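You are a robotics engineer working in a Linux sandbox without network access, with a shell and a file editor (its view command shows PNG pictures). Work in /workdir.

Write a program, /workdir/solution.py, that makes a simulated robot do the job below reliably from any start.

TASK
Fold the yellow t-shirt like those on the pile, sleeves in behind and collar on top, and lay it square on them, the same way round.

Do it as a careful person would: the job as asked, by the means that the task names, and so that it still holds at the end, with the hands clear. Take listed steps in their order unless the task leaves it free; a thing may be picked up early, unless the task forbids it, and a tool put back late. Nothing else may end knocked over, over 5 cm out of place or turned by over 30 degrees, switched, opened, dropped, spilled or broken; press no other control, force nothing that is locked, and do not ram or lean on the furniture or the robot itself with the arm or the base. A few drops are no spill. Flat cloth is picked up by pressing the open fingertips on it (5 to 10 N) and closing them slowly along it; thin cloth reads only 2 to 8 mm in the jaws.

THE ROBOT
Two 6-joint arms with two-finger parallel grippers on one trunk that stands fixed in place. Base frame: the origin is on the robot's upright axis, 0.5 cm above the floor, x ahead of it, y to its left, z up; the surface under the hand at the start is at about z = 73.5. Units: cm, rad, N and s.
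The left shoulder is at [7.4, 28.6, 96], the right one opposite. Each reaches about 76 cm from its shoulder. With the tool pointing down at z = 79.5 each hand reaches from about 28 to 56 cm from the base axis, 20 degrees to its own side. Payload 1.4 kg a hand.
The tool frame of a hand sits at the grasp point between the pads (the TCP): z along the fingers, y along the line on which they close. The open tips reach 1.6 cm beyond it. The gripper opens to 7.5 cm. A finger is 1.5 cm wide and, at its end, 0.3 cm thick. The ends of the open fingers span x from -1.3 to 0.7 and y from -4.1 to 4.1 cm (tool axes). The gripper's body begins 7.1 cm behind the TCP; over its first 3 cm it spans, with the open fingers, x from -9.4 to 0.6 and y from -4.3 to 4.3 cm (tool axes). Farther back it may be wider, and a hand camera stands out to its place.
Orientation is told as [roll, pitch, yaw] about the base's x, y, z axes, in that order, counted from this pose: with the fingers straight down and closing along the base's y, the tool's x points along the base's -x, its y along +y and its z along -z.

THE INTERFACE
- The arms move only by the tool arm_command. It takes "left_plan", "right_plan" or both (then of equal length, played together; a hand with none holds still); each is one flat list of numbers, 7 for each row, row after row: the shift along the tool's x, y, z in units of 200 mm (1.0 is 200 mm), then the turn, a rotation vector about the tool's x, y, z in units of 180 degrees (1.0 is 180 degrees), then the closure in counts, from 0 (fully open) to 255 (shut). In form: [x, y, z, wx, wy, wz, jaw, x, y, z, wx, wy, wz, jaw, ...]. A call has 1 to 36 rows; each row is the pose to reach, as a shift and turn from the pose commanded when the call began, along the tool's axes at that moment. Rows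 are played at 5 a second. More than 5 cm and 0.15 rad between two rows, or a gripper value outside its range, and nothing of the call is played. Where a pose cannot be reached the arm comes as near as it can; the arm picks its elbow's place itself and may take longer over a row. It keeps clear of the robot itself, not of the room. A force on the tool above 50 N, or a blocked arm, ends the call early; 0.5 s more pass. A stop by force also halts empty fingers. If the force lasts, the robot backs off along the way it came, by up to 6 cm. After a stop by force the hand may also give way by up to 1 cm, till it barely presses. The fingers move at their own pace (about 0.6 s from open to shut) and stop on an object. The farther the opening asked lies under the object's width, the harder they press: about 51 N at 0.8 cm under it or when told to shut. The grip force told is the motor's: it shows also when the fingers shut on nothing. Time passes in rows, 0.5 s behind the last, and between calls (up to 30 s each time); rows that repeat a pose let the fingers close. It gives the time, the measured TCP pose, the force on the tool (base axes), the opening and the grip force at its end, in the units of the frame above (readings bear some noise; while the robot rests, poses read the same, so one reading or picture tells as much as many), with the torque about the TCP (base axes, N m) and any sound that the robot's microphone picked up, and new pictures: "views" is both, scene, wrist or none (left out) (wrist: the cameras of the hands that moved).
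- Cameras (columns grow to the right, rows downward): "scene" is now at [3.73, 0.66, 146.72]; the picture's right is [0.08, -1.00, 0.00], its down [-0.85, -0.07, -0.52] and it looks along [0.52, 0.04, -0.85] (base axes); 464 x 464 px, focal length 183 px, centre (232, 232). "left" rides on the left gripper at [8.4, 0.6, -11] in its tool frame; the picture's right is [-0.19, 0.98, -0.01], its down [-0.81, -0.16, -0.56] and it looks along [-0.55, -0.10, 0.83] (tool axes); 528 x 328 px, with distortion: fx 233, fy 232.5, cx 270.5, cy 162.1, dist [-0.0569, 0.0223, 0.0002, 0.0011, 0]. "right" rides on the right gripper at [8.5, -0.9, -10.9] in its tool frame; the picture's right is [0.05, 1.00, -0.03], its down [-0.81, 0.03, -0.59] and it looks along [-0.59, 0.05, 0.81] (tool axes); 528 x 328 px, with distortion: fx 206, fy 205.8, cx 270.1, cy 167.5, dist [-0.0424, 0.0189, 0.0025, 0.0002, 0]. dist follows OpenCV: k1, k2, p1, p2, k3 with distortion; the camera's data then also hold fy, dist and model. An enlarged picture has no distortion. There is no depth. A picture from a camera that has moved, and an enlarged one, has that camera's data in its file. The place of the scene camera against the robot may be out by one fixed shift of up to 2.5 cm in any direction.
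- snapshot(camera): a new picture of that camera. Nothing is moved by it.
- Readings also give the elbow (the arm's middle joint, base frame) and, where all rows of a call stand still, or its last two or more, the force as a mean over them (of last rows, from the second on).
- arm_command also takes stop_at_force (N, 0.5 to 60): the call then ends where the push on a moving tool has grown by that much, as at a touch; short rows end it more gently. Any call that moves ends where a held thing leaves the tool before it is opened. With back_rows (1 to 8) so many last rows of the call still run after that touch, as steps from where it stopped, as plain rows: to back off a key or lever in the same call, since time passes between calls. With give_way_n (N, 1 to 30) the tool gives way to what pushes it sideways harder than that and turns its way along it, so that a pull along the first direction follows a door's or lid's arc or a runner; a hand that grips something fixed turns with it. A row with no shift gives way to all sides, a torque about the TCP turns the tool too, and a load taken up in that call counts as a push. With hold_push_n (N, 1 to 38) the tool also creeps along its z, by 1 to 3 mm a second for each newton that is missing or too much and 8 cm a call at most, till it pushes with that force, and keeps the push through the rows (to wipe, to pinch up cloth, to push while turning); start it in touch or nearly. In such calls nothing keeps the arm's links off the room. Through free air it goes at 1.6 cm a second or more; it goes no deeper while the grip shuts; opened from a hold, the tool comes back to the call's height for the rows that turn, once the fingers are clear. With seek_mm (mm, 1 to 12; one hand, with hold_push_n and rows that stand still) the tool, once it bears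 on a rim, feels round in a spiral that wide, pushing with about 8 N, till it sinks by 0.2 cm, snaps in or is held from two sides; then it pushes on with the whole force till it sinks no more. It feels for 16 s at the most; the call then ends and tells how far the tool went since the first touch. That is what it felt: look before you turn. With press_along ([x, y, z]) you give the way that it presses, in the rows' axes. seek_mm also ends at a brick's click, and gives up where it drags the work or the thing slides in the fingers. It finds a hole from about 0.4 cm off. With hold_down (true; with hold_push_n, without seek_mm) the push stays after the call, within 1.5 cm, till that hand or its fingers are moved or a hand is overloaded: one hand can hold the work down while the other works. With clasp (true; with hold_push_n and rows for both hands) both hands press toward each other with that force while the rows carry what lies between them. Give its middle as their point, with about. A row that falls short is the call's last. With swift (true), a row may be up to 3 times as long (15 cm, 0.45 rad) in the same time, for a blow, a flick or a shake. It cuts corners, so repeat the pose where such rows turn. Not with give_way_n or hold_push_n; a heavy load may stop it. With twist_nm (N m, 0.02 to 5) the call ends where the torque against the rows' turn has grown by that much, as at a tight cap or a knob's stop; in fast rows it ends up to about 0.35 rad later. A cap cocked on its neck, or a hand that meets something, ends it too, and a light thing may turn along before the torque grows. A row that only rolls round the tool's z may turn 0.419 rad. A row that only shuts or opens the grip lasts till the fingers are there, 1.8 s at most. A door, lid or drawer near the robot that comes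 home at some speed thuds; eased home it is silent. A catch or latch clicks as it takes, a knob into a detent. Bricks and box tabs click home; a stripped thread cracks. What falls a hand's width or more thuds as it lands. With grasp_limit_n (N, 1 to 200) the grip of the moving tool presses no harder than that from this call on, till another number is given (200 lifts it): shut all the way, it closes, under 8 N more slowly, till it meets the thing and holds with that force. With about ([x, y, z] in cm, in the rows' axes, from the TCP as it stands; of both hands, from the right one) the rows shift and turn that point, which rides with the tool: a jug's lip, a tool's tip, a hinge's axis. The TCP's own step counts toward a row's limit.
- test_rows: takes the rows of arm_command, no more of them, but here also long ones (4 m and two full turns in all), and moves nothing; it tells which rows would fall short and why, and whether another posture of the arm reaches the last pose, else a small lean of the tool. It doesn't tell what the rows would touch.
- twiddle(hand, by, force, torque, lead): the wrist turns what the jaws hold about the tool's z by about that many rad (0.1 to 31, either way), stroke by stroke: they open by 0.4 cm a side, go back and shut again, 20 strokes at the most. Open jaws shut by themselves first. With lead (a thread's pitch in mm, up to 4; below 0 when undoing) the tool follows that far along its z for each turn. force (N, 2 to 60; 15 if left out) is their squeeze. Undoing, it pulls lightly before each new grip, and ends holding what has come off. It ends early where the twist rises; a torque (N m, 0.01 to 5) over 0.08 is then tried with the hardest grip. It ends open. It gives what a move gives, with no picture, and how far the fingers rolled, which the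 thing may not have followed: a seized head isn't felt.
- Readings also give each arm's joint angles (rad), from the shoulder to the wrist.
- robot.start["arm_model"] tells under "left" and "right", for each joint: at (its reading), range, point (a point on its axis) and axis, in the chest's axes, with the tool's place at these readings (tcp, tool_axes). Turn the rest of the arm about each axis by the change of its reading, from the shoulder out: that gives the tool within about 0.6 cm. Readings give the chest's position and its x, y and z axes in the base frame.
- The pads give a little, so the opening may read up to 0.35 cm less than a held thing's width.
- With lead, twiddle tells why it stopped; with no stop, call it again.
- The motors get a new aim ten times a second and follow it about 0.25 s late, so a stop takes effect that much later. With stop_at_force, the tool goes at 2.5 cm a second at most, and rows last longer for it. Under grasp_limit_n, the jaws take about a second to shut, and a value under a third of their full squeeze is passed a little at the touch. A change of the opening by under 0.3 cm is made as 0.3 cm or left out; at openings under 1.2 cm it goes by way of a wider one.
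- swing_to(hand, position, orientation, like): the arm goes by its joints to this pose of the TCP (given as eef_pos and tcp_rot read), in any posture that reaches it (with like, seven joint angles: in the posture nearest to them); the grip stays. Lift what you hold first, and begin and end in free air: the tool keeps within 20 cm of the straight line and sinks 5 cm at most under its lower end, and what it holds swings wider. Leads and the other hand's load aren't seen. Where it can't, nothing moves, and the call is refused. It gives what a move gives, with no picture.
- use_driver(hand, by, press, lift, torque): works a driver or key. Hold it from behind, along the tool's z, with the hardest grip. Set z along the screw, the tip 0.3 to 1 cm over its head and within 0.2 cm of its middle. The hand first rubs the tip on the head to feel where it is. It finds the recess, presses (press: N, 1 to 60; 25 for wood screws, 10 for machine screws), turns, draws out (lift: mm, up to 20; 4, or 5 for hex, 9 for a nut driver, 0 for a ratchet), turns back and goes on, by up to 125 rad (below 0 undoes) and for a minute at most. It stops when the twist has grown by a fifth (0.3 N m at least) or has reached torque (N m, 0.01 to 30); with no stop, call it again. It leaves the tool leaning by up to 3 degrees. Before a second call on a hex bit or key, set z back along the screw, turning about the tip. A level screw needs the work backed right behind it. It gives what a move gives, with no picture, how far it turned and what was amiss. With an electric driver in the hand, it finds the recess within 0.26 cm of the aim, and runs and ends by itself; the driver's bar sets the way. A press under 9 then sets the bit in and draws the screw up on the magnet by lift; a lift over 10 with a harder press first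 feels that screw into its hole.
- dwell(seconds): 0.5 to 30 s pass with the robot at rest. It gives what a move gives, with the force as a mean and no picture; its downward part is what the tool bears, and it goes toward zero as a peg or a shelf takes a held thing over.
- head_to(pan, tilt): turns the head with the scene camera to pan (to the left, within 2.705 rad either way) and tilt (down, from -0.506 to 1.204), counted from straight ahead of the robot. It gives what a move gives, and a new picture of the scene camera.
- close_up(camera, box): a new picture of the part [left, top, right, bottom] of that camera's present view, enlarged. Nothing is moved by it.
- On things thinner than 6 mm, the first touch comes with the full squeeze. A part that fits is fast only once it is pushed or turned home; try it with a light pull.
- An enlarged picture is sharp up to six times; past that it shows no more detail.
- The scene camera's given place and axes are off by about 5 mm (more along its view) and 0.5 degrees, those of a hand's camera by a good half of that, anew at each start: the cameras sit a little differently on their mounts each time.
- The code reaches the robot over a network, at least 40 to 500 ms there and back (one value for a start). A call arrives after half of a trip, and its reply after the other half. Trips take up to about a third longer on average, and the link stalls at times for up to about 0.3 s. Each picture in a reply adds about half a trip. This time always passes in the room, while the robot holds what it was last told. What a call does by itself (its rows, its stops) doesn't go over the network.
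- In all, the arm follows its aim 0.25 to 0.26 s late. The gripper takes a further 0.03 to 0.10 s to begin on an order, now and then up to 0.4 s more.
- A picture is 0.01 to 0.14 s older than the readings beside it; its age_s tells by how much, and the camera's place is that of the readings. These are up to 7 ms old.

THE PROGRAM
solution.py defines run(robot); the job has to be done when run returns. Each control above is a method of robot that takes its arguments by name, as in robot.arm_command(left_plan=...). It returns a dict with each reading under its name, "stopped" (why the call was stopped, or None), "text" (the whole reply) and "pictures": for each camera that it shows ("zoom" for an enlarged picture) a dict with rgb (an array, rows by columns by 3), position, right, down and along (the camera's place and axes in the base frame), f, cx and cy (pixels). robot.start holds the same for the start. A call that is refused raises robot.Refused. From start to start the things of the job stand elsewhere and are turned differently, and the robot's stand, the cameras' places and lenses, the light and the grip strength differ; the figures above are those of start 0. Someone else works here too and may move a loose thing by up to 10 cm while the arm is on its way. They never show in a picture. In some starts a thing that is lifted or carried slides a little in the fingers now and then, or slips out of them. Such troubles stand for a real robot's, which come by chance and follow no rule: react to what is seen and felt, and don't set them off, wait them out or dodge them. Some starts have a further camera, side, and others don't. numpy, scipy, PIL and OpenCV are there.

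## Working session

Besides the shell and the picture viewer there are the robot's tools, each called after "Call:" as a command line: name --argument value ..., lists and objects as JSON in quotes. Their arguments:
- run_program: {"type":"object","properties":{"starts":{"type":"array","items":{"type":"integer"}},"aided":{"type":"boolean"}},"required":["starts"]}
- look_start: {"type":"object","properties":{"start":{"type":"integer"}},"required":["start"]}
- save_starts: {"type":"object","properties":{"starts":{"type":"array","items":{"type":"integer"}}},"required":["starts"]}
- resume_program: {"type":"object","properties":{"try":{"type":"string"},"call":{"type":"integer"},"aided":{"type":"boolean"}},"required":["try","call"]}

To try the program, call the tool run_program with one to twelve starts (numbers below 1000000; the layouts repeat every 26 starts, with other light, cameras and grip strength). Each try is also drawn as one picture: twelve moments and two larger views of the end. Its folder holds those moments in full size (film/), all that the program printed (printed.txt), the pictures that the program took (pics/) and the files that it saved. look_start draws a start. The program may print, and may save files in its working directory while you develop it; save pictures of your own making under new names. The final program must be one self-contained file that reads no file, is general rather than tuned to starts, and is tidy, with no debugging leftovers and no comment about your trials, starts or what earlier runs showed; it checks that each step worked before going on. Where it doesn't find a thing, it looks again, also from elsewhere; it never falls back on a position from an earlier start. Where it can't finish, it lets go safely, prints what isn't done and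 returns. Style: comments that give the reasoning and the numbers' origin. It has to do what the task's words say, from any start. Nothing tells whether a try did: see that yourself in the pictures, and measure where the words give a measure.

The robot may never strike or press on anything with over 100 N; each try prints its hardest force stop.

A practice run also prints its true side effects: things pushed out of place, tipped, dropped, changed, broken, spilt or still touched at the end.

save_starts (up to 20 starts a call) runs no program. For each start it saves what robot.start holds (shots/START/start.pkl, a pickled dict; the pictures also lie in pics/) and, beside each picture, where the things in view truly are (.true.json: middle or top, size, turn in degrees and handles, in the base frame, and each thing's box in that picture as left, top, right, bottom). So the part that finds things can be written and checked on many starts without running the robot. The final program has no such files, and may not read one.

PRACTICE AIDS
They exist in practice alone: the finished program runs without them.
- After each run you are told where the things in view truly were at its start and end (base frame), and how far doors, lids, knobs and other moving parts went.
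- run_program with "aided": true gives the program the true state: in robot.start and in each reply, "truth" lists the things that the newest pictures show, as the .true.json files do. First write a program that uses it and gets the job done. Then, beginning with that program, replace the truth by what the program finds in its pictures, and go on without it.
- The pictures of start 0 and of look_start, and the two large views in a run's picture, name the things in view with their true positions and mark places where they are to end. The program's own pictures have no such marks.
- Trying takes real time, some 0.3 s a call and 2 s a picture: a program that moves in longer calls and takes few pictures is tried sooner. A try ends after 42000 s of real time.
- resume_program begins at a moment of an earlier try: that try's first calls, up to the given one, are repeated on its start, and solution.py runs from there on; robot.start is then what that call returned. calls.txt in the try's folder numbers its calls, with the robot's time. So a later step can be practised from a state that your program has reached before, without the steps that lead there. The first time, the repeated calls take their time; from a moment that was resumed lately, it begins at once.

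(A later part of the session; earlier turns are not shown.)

View /workdir/dev/sheet0.png

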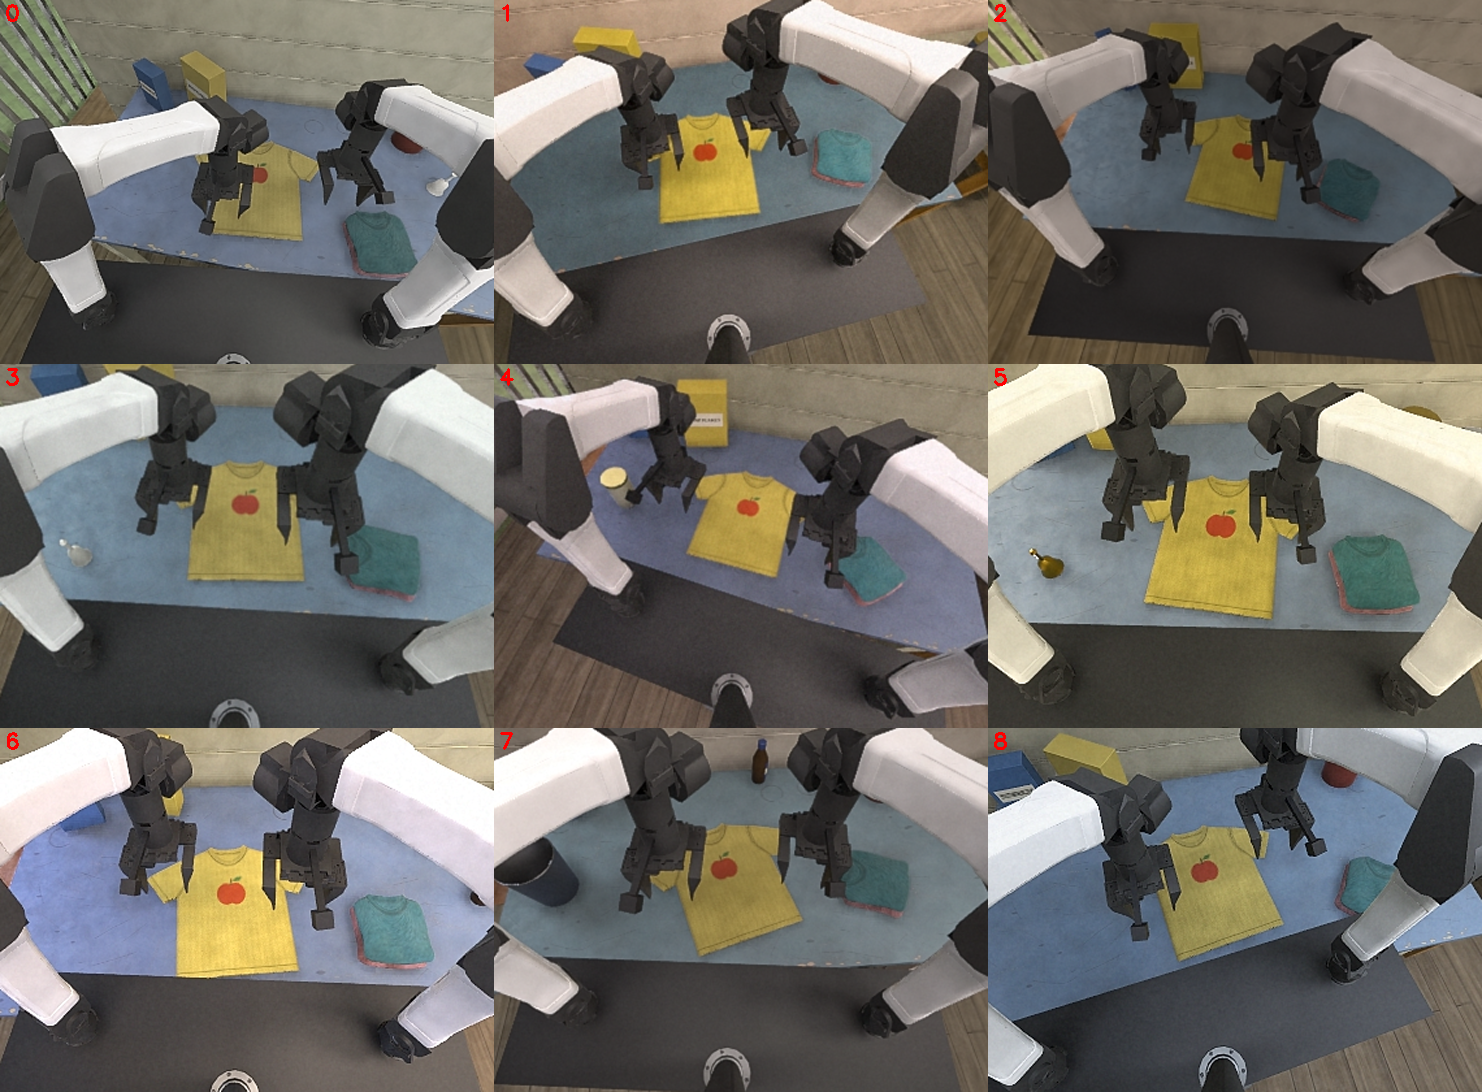

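View /workdir/dev/sheet1.png

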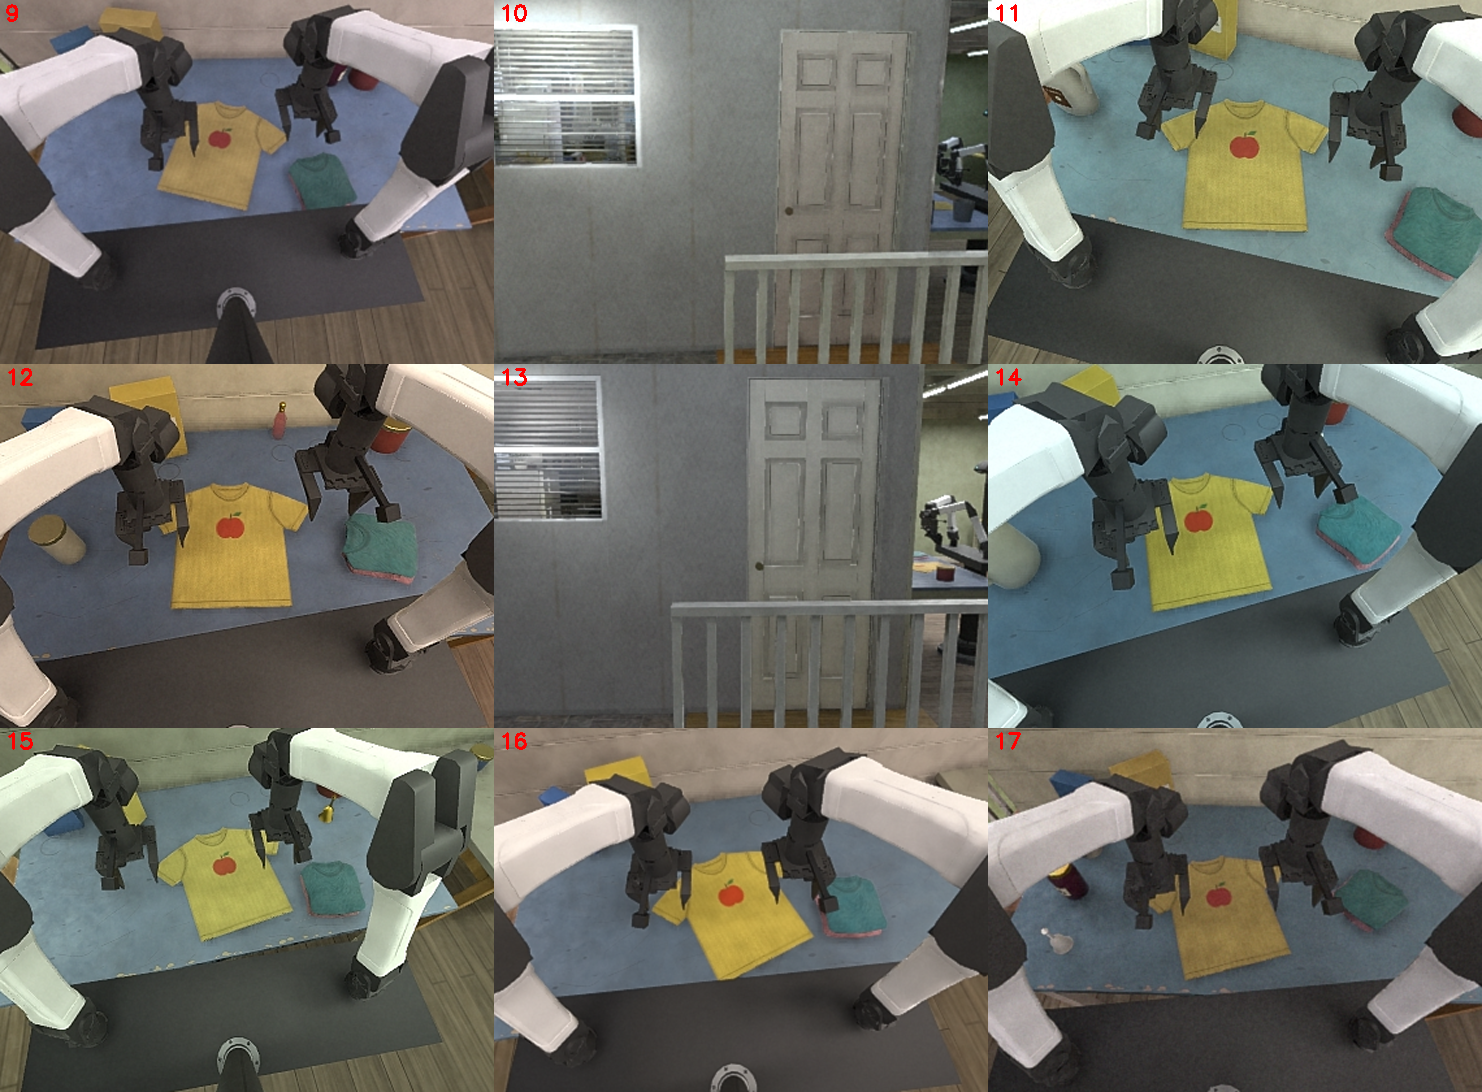

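View /workdir/dev/sheet2.png

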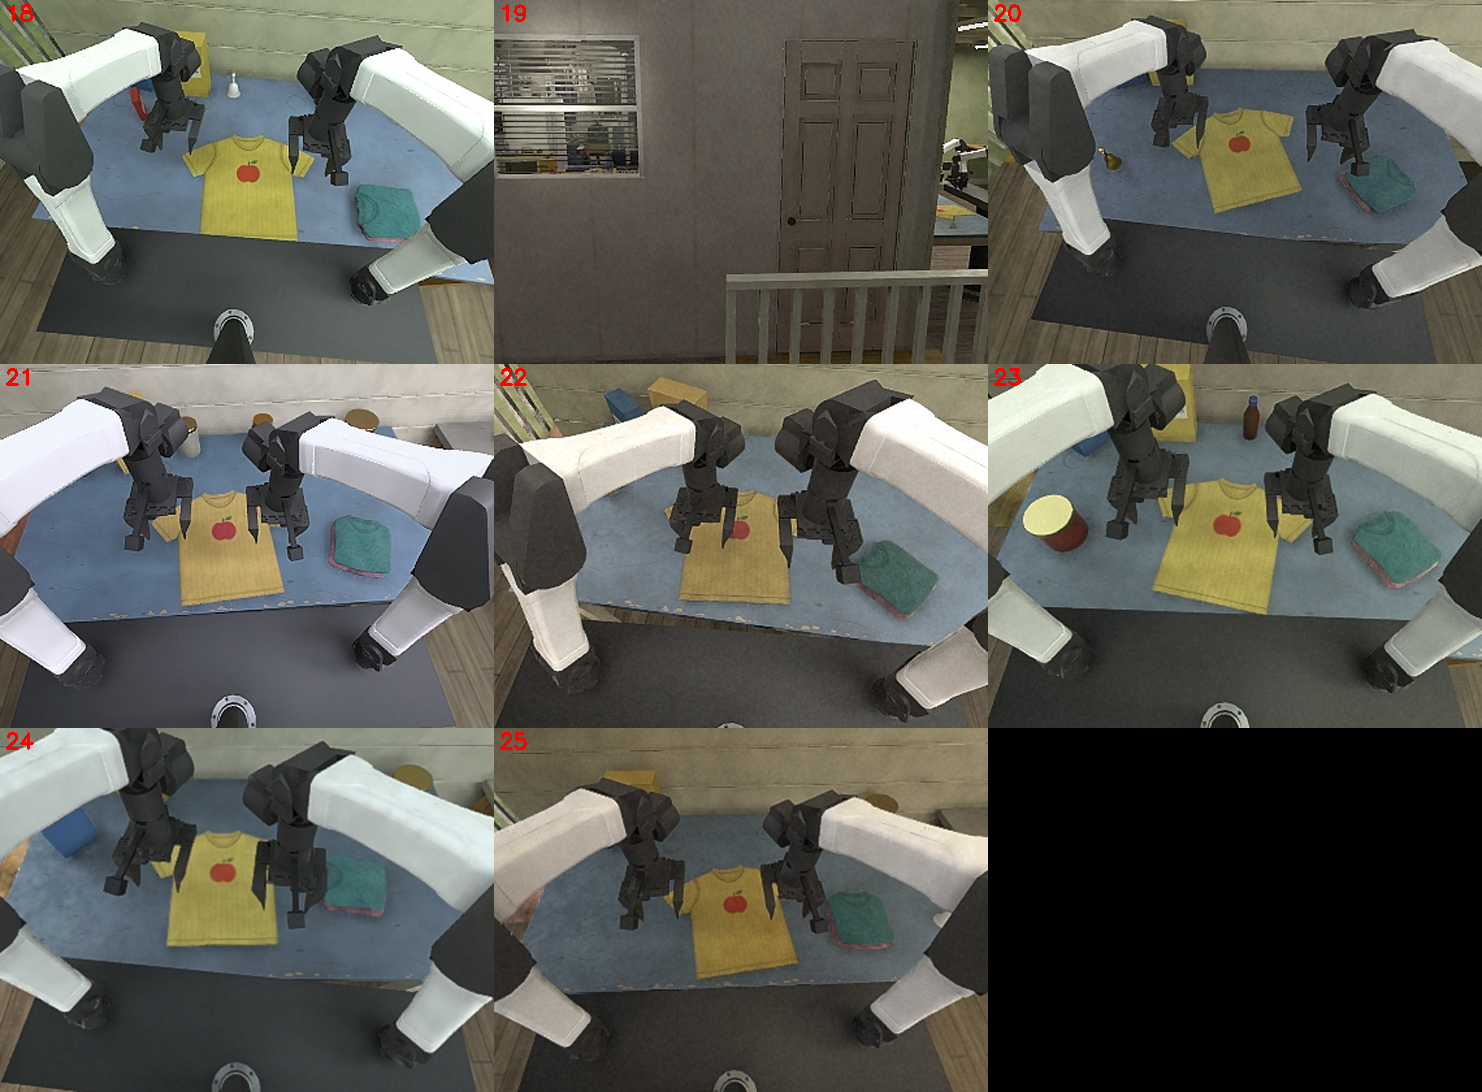

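```bash
cd /workdir; ls; cat > dev/sheet2.py <<'E'
import pickle,json,numpy as np,cv2
rows=[]
for s in (10,13,19):
    d=pickle.load(open(f'shots/{s}/start.pkl','rb'))
    p=d['pictures']
    a=cv2.resize(p['scene']['rgb'],(328,328))
    rows.append(np.hstack([a,p['left']['rgb'],p['right']['rgb']]))
cv2.imwrite('dev/v.png',np.vstack(rows)[...,::-1])
for s in range(26):
    d=pickle.load(open(f'shots/{s}/start.pkl','rb'))
    print(s,list(d['pictures']),[ (round(d['pictures'][c]['f']),d['pictures'][c]['rgb'].shape) for c in ('left','right')], d['pictures']['scene']['position'])
E
python3 dev/sheet2.py
```

```text
dev
pics
runs
shots
start0
0 ['scene', 'right', 'left'] [(233, (328, 528, 3)), (206, (328, 528, 3))] [  3.73   0.66 146.72]
1 ['scene', 'right', 'left'] [(216, (328, 528, 3)), (217, (328, 528, 3))] [  2.47  -1.7  145.81]
2 ['scene', 'right', 'left'] [(228, (328, 528, 3)), (227, (328, 528, 3))] [  2.74   0.4  145.88]
3 ['scene', 'right', 'left'] [(262, (328, 528, 3)), (241, (328, 528, 3))] [  2.73   0.43 145.86]
4 ['scene', 'right', 'left'] [(231, (328, 528, 3)), (242, (328, 528, 3))] [  2.31   2.29 145.81]
5 ['scene', 'right', 'left'] [(250, (328, 528, 3)), (208, (328, 528, 3))] [  3.06   0.19 146.12]
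6 ['scene', 'right', 'left'] [(264, (328, 528, 3)), (220, (328, 528, 3))] [  2.92   0.3  146.01]
7 ['scene', 'right', 'left'] [(234, (328, 528, 3)), (246, (328, 528, 3))] [  2.39   0.26 145.6 ]
8 ['scene', 'right', 'left'] [(228, (328, 528, 3)), (266, (328, 528, 3))] [  1.98  -2.12 145.56]
9 ['scene', 'right', 'left'] [(203, (328, 528, 3)), (236, (328, 528, 3))] [  2.17  -0.72 145.48]
10 ['scene', 'right', 'left'] [(260, (328, 528, 3)), (259, (328, 528, 3))] [237.23 377.98 168.02]
11 ['scene', 'right', 'left'] [(204, (328, 528, 3)), (216, (328, 528, 3))] [  2.49   1.66 145.82]
12 ['scene', 'right', 'left'] [(238, (328, 528, 3)), (242, (328, 528, 3))] [  3.03  -1.31 146.18]
13 ['scene', 'right', 'left', 'side'] [(262, (328, 528, 3)), (215, (328, 528, 3))] [179.6  384.12 151.25]
14 ['scene', 'right', 'left'] [(224, (328, 528, 3)), (246, (328, 528, 3))] [  2.48  -1.99 145.87]
15 ['scene', 'right', 'left'] [(254, (328, 528, 3)), (255, (328, 528, 3))] [  2.52  -1.12 145.76]
16 ['scene', 'right', 'left'] [(242, (328, 528, 3)), (205, (328, 528, 3))] [  2.93  -0.79 146.04]
17 ['scene', 'right', 'left'] [(202, (328, 528, 3)), (272, (328, 528, 3))] [  3.31  -0.66 146.35]
18 ['scene', 'right', 'left'] [(241, (328, 528, 3)), (249, (328, 528, 3))] [  2.84   0.53 145.95]
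19 ['scene', 'right', 'left'] [(244, (328, 528, 3)), (219, (328, 528, 3))] [237.66 364.93 182.63]
20 ['scene', 'right', 'left'] [(234, (328, 528, 3)), (250, (328, 528, 3))] [  2.54   0.83 145.75]
21 ['scene', 'right', 'left'] [(249, (328, 528, 3)), (246, (328, 528, 3))] [  3.03  -0.52 146.1 ]
22 ['scene', 'right', 'left'] [(215, (328, 528, 3)), (220, (328, 528, 3))] [  3.34   0.6  146.38]
23 ['scene', 'right', 'left'] [(238, (328, 528, 3)), (204, (328, 528, 3))] [  2.93   0.29 146.01]
24 ['scene', 'right', 'left'] [(238, (328, 528, 3)), (236, (328, 528, 3))] [  2.65   0.72 145.82]
25 ['scene', 'right', 'left'] [(218, (328, 528, 3)), (273, (328, 528, 3))] [  3.42  -0.3  146.42]
```

View /workdir/dev/v.png

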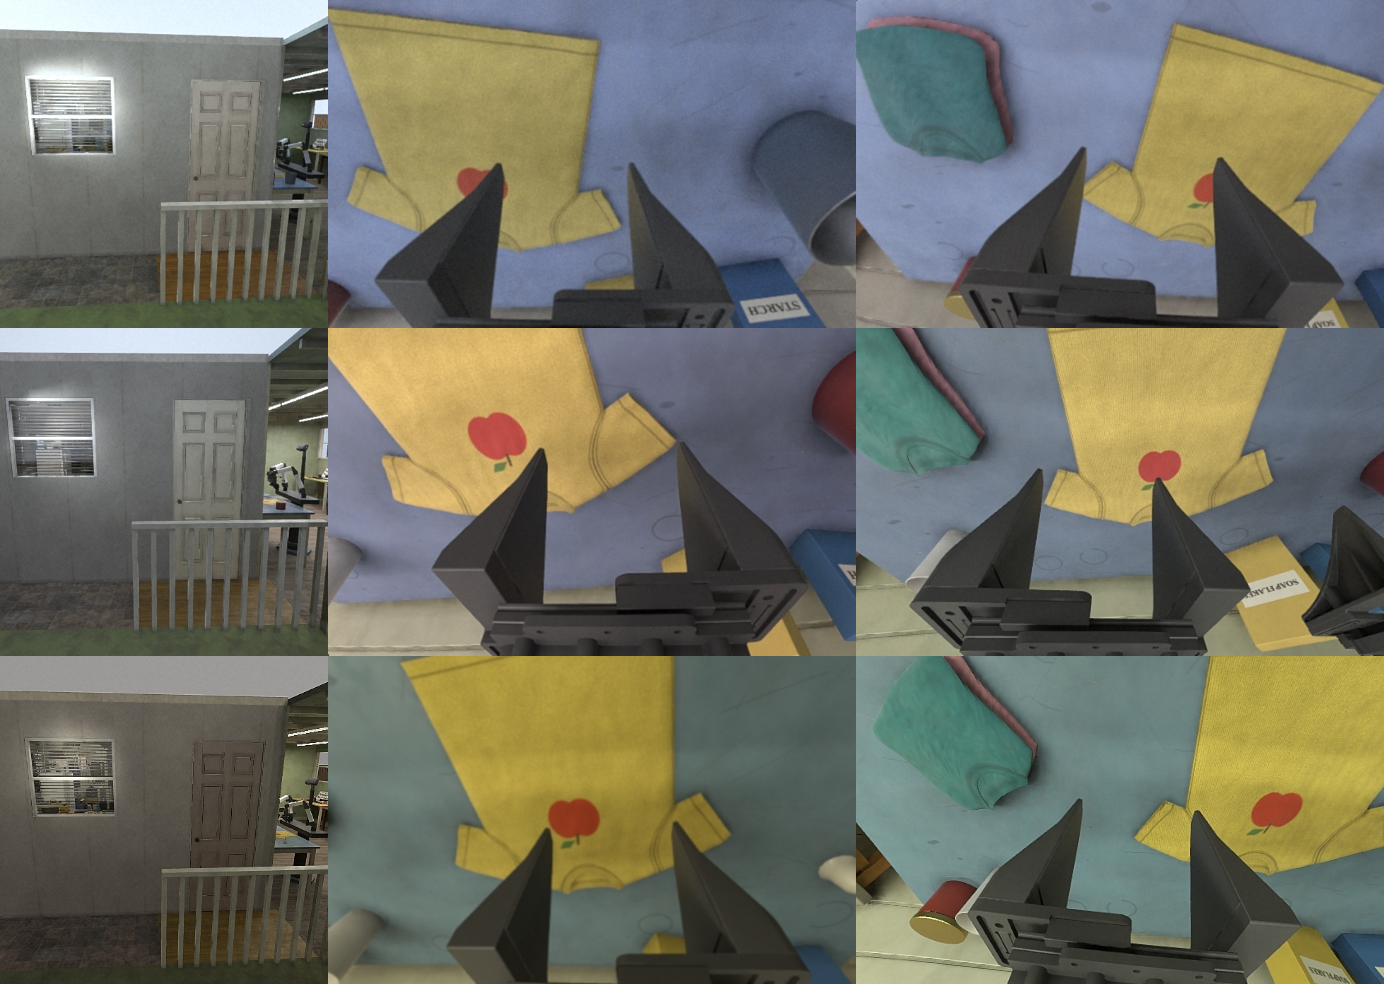

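```bash
cd /workdir; cat > dev/lib0.py <<'E'
import time, json, pickle
import numpy as np, cv2
from scipy.spatial.transform import Rotation as Rot, Slerp
from scipy.optimize import least_squares
np.set_printoptions(precision=2, suppress=True, linewidth=160)
DOWN = np.diag([-1.0, 1.0, -1.0])
def rpy(r): return Rot.from_euler('xyz', r).as_matrix() @ DOWN
def to_rpy(R): return Rot.from_matrix(R @ DOWN).as_euler('xyz')
def tool(yaw=0., tilt=0., roll=0.):
    "yaw about z; tilt>0 leans the fingertips toward the yaw direction"
    return rpy([roll, -tilt, yaw])
def jaw_of(opening): return float(np.clip(255 * (1 - opening / 7.5), 0, 255))

class Kin:
    def __init__(s, start, hand):
        m = start['arm_model'][hand]
        s.idx = [i for i, r in enumerate(m['range']) if r[1] > r[0]]
        s.at = np.array(m['at'])[s.idx]; s.rng = np.array(m['range'])[s.idx]
        s.pt = np.array(m['point'])[s.idx]; s.ax = np.array(m['axis'])[s.idx]
        s.ax /= np.linalg.norm(s.ax, axis=1)[:, None]
        s.tcp = np.array(m['tcp']); s.R = np.array(m['tool_axes']).T
        s.c = np.array(start['chest position']); s.C = np.array(start['chest axes']).T
    def fk(s, q, full=False):
        R = np.eye(3); t = np.zeros(3); P = []; A = []
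        for i in range(len(q)):
            P.append(R @ s.pt[i] + t); A.append(R @ s.ax[i])
            Ri = cv2.Rodrigues(s.ax[i] * (q[i] - s.at[i]))[0]
            t = t + R @ (s.pt[i] - Ri @ s.pt[i]); R = R @ Ri
        p = s.C @ (R @ s.tcp + t) + s.c; Rt = s.C @ R @ s.R
        if full: return p, Rt, np.array(P) @ s.C.T + s.c, np.array(A) @ s.C.T
        return p, Rt
    def ik(s, p, R, q=None, margin=0.03):
        q = s.at.copy() if q is None else np.array(q, float)
        for it in range(60):
            pp, RR, P, A = s.fk(q, True)
            e = np.r_[p - pp, 20 * cv2.Rodrigues(R @ RR.T)[0].ravel()]
            if np.linalg.norm(e) < 0.01: break
            J = np.vstack([np.cross(A, pp - P).T, 20 * A.T])
            dq = J.T @ np.linalg.solve(J @ J.T + 2 * np.eye(6), e)
            dq *= min(1, 0.4 / np.abs(dq).max())
            q = np.clip(q + dq, s.rng[:, 0] + margin, s.rng[:, 1] - margin)
        return q, np.linalg.norm(e)
E
cat > dev/reach.py <<'E'
from lib0 import *
d=pickle.load(open('../shots/0/start.pkl','rb'))
k=Kin(d,'right')
for z in (75.5,115):
  for yaw,tilt in ((0,0),(0,30),(0,45),(0,80),(90,0),(90,30),(-90,0),(45,45)):
    print('z',z,'yaw',yaw,'tilt',tilt)
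    for x in range(75,5,-5):
        print('%3d'%x,''.join('#' if k.ik(np.array([x,y,z]),tool(np.radians(yaw),np.radians(tilt)))[1]<.3 else ('|' if y==0 else '.') for y in range(40,-75,-5)))
E
cd dev; python3 reach.py > r.txt; python3 - <<'E'
L=open('/workdir/dev/r.txt').read().split('\n')
B=[L[i*15:(i+1)*15] for i in range(16)]
for g in range(0,16,4):
    for r in range(15): print('   '.join(B[g+j][r].ljust(28) for j in range(4)))
E
```

```text
z 75.5 yaw 0 tilt 0            z 75.5 yaw 0 tilt 30           z 75.5 yaw 0 tilt 45           z 75.5 yaw 0 tilt 80        
 75 ........|..............     75 ........|..............     75 ........|..............     75 ........|###########... 
 70 ........|..............     70 ........|..............     70 ........|.#########....     70 .......###############. 
 65 ........|..............     65 ........|..#######.....     65 ........#############..     65 ......################# 
 60 ........|..............     60 ........|###########...     60 .......###############.     60 .....################## 
 55 ........|....###.......     55 .......###############.     55 ......#################     55 .....#######.....###### 
 50 ........|.#########....     50 ......#################     50 .....##################     50 ....#######.......##### 
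 45 ........#############..     45 ......#################     45 .....##################     45 ....######.........#### 
 40 .......###############.     40 .....##################     40 ....###################     40 ...######...........### 
 35 ......#################     35 ....###################     35 ....###################     35 ...######...........### 
 30 .....##################     30 ....###################     30 ....#########...#######     30 ...#######.........#### 
 25 .....##################     25 ....###################     25 ....########.....######     25 ...########.......##### 
 20 ....###################     20 ....#########...#######     20 ....########.....######     20 ....#######.......##### 
 15 ....###################     15 ....########.....######     15 ....########.....######     15 ........|.............. 
 10 ....#########...#######     10 ....########.....######     10 ....########.....######     10 ........|.............. 
z 75.5 yaw 90 tilt 0           z 75.5 yaw 90 tilt 30          z 75.5 yaw -90 tilt 0          z 75.5 yaw 45 tilt 45       
 75 ........|..............     75 ........|..............     75 ........|..............     75 ........|.............. 
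 70 ........|..............     70 ........|..............     70 ........|..............     70 ........|..###......... 
 65 ........|..............     65 ........|..............     65 ........|..............     65 ........#########...... 
 60 ........|..............     60 ........|...##.........     60 ........|..............     60 ......#############.... 
 55 ........|..#########...     55 ........#########......     55 ........|#########.....     55 .....###############... 
 50 ........|###########...     50 .......###########.....     50 ........|###########...     50 ....#################.. 
 45 ........###########....     45 .....############......     45 ........|.###########..     45 ...###################. 
 40 .......############....     40 ....#############......     40 ........|.############.     40 ...###################. 
 35 ......############.....     35 ....############.......     35 ........|..############     35 ..####################. 
 30 ......############.....     30 ...#############.......     30 ........|..############     30 ..###################.. 
 25 .....############......     25 ...############........     25 ........|...###########     25 ..#########...#####.... 
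 20 .....############......     20 ..#############........     20 ........|...###########     20 ..########.....##...... 
 15 .....#########.........     15 ..##########...........     15 ........|......########     15 ..########............. 
 10 .....########..........     10 ..#########............     10 ........|.......#######     10 ..########............. 
z 115 yaw 0 tilt 0             z 115 yaw 0 tilt 30            z 115 yaw 0 tilt 45            z 115 yaw 0 tilt 80         
 75 ........|..............     75 ........|..............     75 ........|..............     75 ........|.....#........ 
 70 ........|..............     70 ........|..............     70 ........|..............     70 ........|.#########.... 
 65 ........|..............     65 ........|..............     65 ........|..............     65 ........#############.. 
 60 ........|..............     60 ........|..............     60 ........|..............     60 .......###############. 
 55 ........|..............     55 ........|..............     55 ........|....###.......     55 ......################# 
 50 ........|..............     50 ........|..............     50 ........|.#########....     50 ......################# 
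 45 ........|..............     45 ........|..............     45 ........|###########...     45 .....################## 
 40 ........|..............     40 ........|....###.......     40 ........|###########...     40 .....################## 
 35 ........|..............     35 ........|...#####......     35 ........|###########...     35 .....################## 
 30 ........|..............     30 ........|....###.......     30 ........|###########...     30 .....################## 
 25 ........|..............     25 ........|..............     25 ........|.#########....     25 ......################# 
 20 ........|..............     20 ........|..............     20 ........|.....#........     20 ........|.....#........ 
 15 ........|..............     15 ........|..............     15 ........|..............     15 ........|....###....... 
 10 ........|..............     10 ........|..............     10 ........|..............     10 ........|.....###...... 
z 115 yaw 90 tilt 0            z 115 yaw 90 tilt 30           z 115 yaw -90 tilt 0           z 115 yaw 45 tilt 45        
 75 ........|..............     75 ........|..............     75 ........|..............     75 ........|.............. 
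 70 ........|..............     70 ........|..............     70 ........|..............     70 ........|.............. 
 65 ........|..............     65 ........|..............     65 ........|..............     65 ........|.............. 
 60 ........|..............     60 ........|..............     60 ........|..............     60 ........|.............. 
 55 ........|..............     55 ........|..............     55 ........|..............     55 ........|.............. 
 50 ........|..............     50 ........|..............     50 ........|..............     50 ........|.####......... 
 45 ........|..............     45 ........|..............     45 ........|..............     45 ........#######........ 
 40 ........|..............     40 ........|..............     40 ........|..............     40 .......########........ 
 35 ........|..............     35 ........|..............     35 ........|..............     35 ......#########........ 
 30 ........|..............     30 ........|..............     30 ........|..............     30 ......########......... 
 25 ........|..............     25 ........|..............     25 ........|..............     25 .....#########......... 
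 20 ........|..............     20 ........|..............     20 ........|..............     20 .....########.......... 
 15 ........|..............     15 ........#..............     15 ........|..............     15 .....########.......... 
 10 ........|..............     10 .......###.............     10 ........|..............     10 ......#####............ 
```

```bash
cd /workdir; cat > dev/lib1.py <<'E'
HANDS=('left','right')
class Bot:
    def __init__(s, robot):
        s.r = robot; s.last = robot.start
        s.p = {h: np.array(s.last[h+'_eef_pos'], float) for h in HANDS}
        s.R = {h: rpy(s.last[h+'_tcp_rot']) for h in HANDS}
        s.o = {h: (s.last[h+'_opening'] if s.last[h+'_gripper_force']<3 else 0.) for h in HANDS}
        s.n = 0; s.t0=time.time()
    def log(s, tag, r):
        s.n += 1; s.last = {**s.last, **r}
        print(f'--- call {s.n} {tag} real {time.time()-s.t0:.0f}s t={r.get("time")} stopped={r.get("stopped")}')
        for h in HANDS:
            if h+'_eef_pos' in r:
                print('   ', h, 'cmd', s.p[h], 'err', np.array(r[h+'_eef_pos'])-s.p[h], 'roterr', np.degrees(Rot.from_matrix(rpy(r[h+'_tcp_rot'])@s.R[h].T).as_rotvec()), 'F', r[h+'_ft_force'], 'op', r[h+'_opening'], r[h+'_gripper_force'])
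        extra=[l for l in r['text'].split('\n') if not l.startswith(('left_','right_','time','chest','head'))]
        if extra: print('    TEXT', extra)
        if r.get('truth'):
            tr=r['truth']; tr=tr['things'] if isinstance(tr,dict) else tr
            for t in tr:
                if 'yellow' in t['name']: print('    TRUTH', t)
        return r
    def play(s, rows, tag='', **kw):
        "rows: hand -> list of (p,R,opening)"
        n = len(next(iter(rows.values())))
        for a in range(0, n, 36):
            args = {}
            for h, rr in rows.items():
                fl = []
                for p, R, o in rr[a:a+36]:
                    fl += list(s.R[h].T @ (p - s.p[h]) / 20) + list(Rot.from_matrix(s.R[h].T @ R).as_rotvec() / np.pi) + [jaw_of(o)]
                args[h+'_plan'] = [float(x) for x in fl]
            r = s.r.arm_command(**args, **kw)
            for h, rr in rows.items(): s.p[h], s.R[h], s.o[h] = rr[a:a+36][-1]
            s.log(tag, r)
            if r['stopped'] or 'hold_push_n' in kw:
                for h in rows: s.p[h] = np.array(r[h+'_eef_pos'])
                if r['stopped']: break
        return r
    def go(s, way, step=3., tag='', **kw):
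        "way: hand -> list of (p,R,opening) (None keeps)"
        cur = {h: (s.p[h], s.R[h], s.o[h]) for h in way}; rows = {h: [] for h in way}
        for k in range(len(next(iter(way.values())))):
            nxt = {h: tuple(c if w is None else (np.array(w,float)) for c, w in zip(cur[h], way[h][k])) for h in way}
            n = 1
            for h in way:
                n = max(n, int(np.ceil(np.linalg.norm(nxt[h][0]-cur[h][0])/step)), int(np.ceil(Rot.from_matrix(cur[h][1].T@nxt[h][1]).magnitude()/0.13)))
            for h in way:
                w = Rot.from_matrix(cur[h][1].T@nxt[h][1]).as_rotvec()
                for i in range(1, n+1):
                    t = i/n
                    rows[h].append((cur[h][0]*(1-t)+nxt[h][0]*t, cur[h][1]@Rot.from_rotvec(w*t).as_matrix(), float(cur[h][2]*(1-t)+nxt[h][2]*t)))
            cur = nxt
        return s.play(rows, tag, **kw)
    def snap(s, cam='scene'): return s.log('snap', s.r.snapshot(camera=cam))
    def zoom(s, box, cam='scene'): return s.log('zoom', s.r.close_up(camera=cam, box=box))
def things(r):
    tr=r['truth']; tr=tr['things'] if isinstance(tr,dict) else tr
    return {t['name']:t for t in tr}
E
cat > dev/e1.py <<'E'
def run(robot):
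    b=Bot(robot); print(robot.start['truth']); print([a for a in dir(robot) if not a.startswith('_')])
    T=things(robot.start)['yellow t-shirt']; oc=np.array(T['own_corners']); Z=73.5
    b.go({'left':[([28,38,100],tool(),None)],'right':[([28,-41,92],tool(),None)]},4,'aside',views='both')
    b.zoom([185,185,305,305]); b.zoom([150,20,400,220],'right')
    b.go({'right':[([40,-70,100],tool(-.8,.5),None)]},4,'aside')
    b.zoom([300,235,385,320])
    hem=(oc[0]+oc[1])/2; u=np.array(T['neck'])-hem; u[2]=0; u/=np.linalg.norm(u); v=np.array([-u[1],u[0],0]); yaw=np.arctan2(u[1],u[0])
    P={'left':hem+2*u+9*v,'right':hem+2*u-9*v}
    up=np.array([0,0,1.])
    R=tool(yaw,.3)
    b.go({'right':[([32,-30,98],R,4)],'left':[([30,20,95],R,4)]},4,'over')
    b.go({h:[(P[h]+up*5,R,4)] for h in HANDS},3,'over',views='both')
    for h in HANDS:
        b.go({h:[(P[h]+up*2.5,R,4)]},1,'near')
        b.play({h:[(b.p[h],R,4)]*8},'press',hold_push_n=7,views='wrist')
        b.play({h:[(b.p[h],R,o) for o in list(np.linspace(4,0,10))+[0,0]]},'close',hold_push_n=7,views='wrist')
    b.go({h:[(P[h]+up*8,R,0)] for h in HANDS},2,'lift',views='both')
    b.go({h:[(P[h]+up*25+u*8,tool(yaw,.7),0)] for h in HANDS},2,'lift',views='both')
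    b.go({h:[(P[h]+up*42+u*8,tool(yaw,1.0),0)] for h in HANDS},2,'lift',views='both')
    b.go({h:[(P[h]+up*42-u*2,tool(yaw,1.0),0),(P[h]+up*37-u*1,tool(yaw,1.0),0),(P[h]+up*20+u*18,tool(yaw,.9),0)] for h in HANDS},2,'lay',views='both')
    b.go({h:[(P[h]+up*3+u*33,tool(yaw,.8),0)] for h in HANDS},2,'lay',views='both')
    b.go({h:[(None,None,4),(None,None,4),(None,None,4),(P[h]+up*12+u*28,None,4)] for h in HANDS},2,'release')
    b.go({'left':[([28,38,100],tool(),7.5)],'right':[([28,-41,100],tool(),7.5)]},4,'aside',views='scene')
    b.zoom([185,185,305,305])
E
cat dev/lib0.py dev/lib1.py dev/e1.py > solution.py
```

```text
(no output)
```

Call:
run_program --starts '[0]' --aided true

```text
start 0: the program ran to its end; ended at 59 s after 21 calls; force stops 0; side effects: none; picture: runs/004_start0/film.png
truly, at the start (base frame, cm): yellow t-shirt middle [49.4, -4.1, 73.7], its own corners (two of the hem, then the upper outer ends) [[29.2, 11.4, 73.6], [28.6, -18.7, 73.7], [59.1, -27.3, 73.8], [60.0, 18.7, 73.8]], the middle of its top edge [67.4, -4.4, 73.6], 100% lying open; folded teal t-shirt middle [29.6, -41.2, 76.4]; folded pink t-shirt middle [29.0, -40.7, 74.4]
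truly, at the end (base frame, cm): yellow t-shirt middle [51.9, -2.7, 74.1], its own corners (two of the hem, then the upper outer ends) [[59.8, 8.7, 74.3], [58.7, -16.5, 74.0], [43.0, -24.1, 73.6], [42.9, 14.7, 74.1]], the middle of its top edge [35.1, -1.6, 74.2], 75% lying open; folded teal t-shirt middle [29.6, -41.2, 76.4]; folded pink t-shirt middle [29.0, -40.7, 74.4]; table bell middle [50.6, -66.4, 78.4], turned 57.0 degrees
9 51.5
    right cmd [ 63.72 -13.33  76.65] err [1.23 0.24 2.11] roterr [ 1.46 -4.41  0.1 ] F [-4.5, -0.5, 5.5] op 0.29 51.6
    TEXT ["left joints allow a turn about the tool's z of: [2.443, -1.745]", "right joints allow a turn about the tool's z of: [1.745, -2.269]"]
    TRUTH {'name': 'yellow t-shirt', 'centre': [52.4, -2.9, 74.1], 'corners': [[42.4, -24.2, 73.8], [66.2, -16.2, 74.1], [64.7, 10.7, 75.2], [42.5, 14.7, 76.1]], 'top_z': 76.6, 'own_corners': [[60.8, 6.4, 74.3], [61.9, -16.3, 73.9], [42.4, -24.2, 73.8], [43.1, 14.8, 75.1]], 'lies_open': 0.76, 'neck': [35.2, -1.6, 74.5]}
--- call 19 release real 317s t=54.7 stopped=None
    left cmd [59.07  4.76 85.65] err [-0.21  0.81 -2.07] roterr [-0.16  0.18 -0.31] F [2.4, -0.7, -0.9] op 4.0 0.1
    right cmd [ 58.72 -13.23  85.65] err [ 0.2  -0.72 -1.65] roterr [0.12 0.06 0.32] F [4.1, 0.6, -0.8] op 4.0 0.1
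    TEXT ["left joints allow a turn about the tool's z of: [2.443, -1.745]", "right joints allow a turn about the tool's z of: [1.745, -2.269]"]
    TRUTH {'name': 'yellow t-shirt', 'centre': [51.9, -2.7, 74.1], 'corners': [[43.0, -24.1, 73.6], [63.7, -16.7, 73.9], [65.2, 11.7, 74.5], [41.8, 14.4, 74.7]], 'top_z': 76.6, 'own_corners': [[59.8, 8.7, 74.3], [58.7, -16.5, 74.0], [43.0, -24.1, 73.6], [42.9, 14.7, 74.1]], 'lies_open': 0.75, 'neck': [35.1, -1.6, 74.2]}
--- call 20 aside real 319s t=57.9 stopped=None
    left cmd [ 28.  38. 100.] err [-0.46  0.65 -1.81] roterr [-0.4  0.8  0. ] F [0.6, 0.3, -1.0] op 7.5 0.2
    right cmd [ 28. -41. 100.] err [-0.07 -0.15 -1.92] roterr [0.51 0.8  0.28] F [0.3, 0.5, -2.4] op 7.45 0.1
    TEXT ["left joints allow a turn about the tool's z of: [1.745, -2.618]", "right joints allow a turn about the tool's z of: [2.618, -1.571]"]
    TRUTH {'name': 'yellow t-shirt', 'centre': [51.9, -2.7, 74.1], 'corners': [[43.0, -24.1, 73.6], [63.7, -16.7, 73.9], [65.2, 11.7, 74.5], [41.8, 14.4, 74.7]], 'top_z': 76.6, 'own_corners': [[59.8, 8.7, 74.3], [58.7, -16.5, 74.0], [43.0, -24.1, 73.6], [42.9, 14.7, 74.1]], 'lies_open': 0.75, 'neck': [35.1, -1.6, 74.2]}
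--- call 21 zoom real 320s t=None stopped=None
    TEXT ['3.87 times; it has an f, cx and cy of its own']
    TRUTH {'name': 'yellow t-shirt', 'centre': [51.9, -2.7, 74.1], 'corners': [[43.0, -24.1, 73.6], [63.7, -16.7, 73.9], [65.2, 11.7, 74.5], [41.8, 14.4, 74.7]], 'top_z': 76.6, 'own_corners': [[59.8, 8.7, 74.3], [58.7, -16.5, 74.0], [43.0, -24.1, 73.6], [42.9, 14.7, 74.1]], 'lies_open': 0.75, 'neck': [35.1, -1.6, 74.2]}
```

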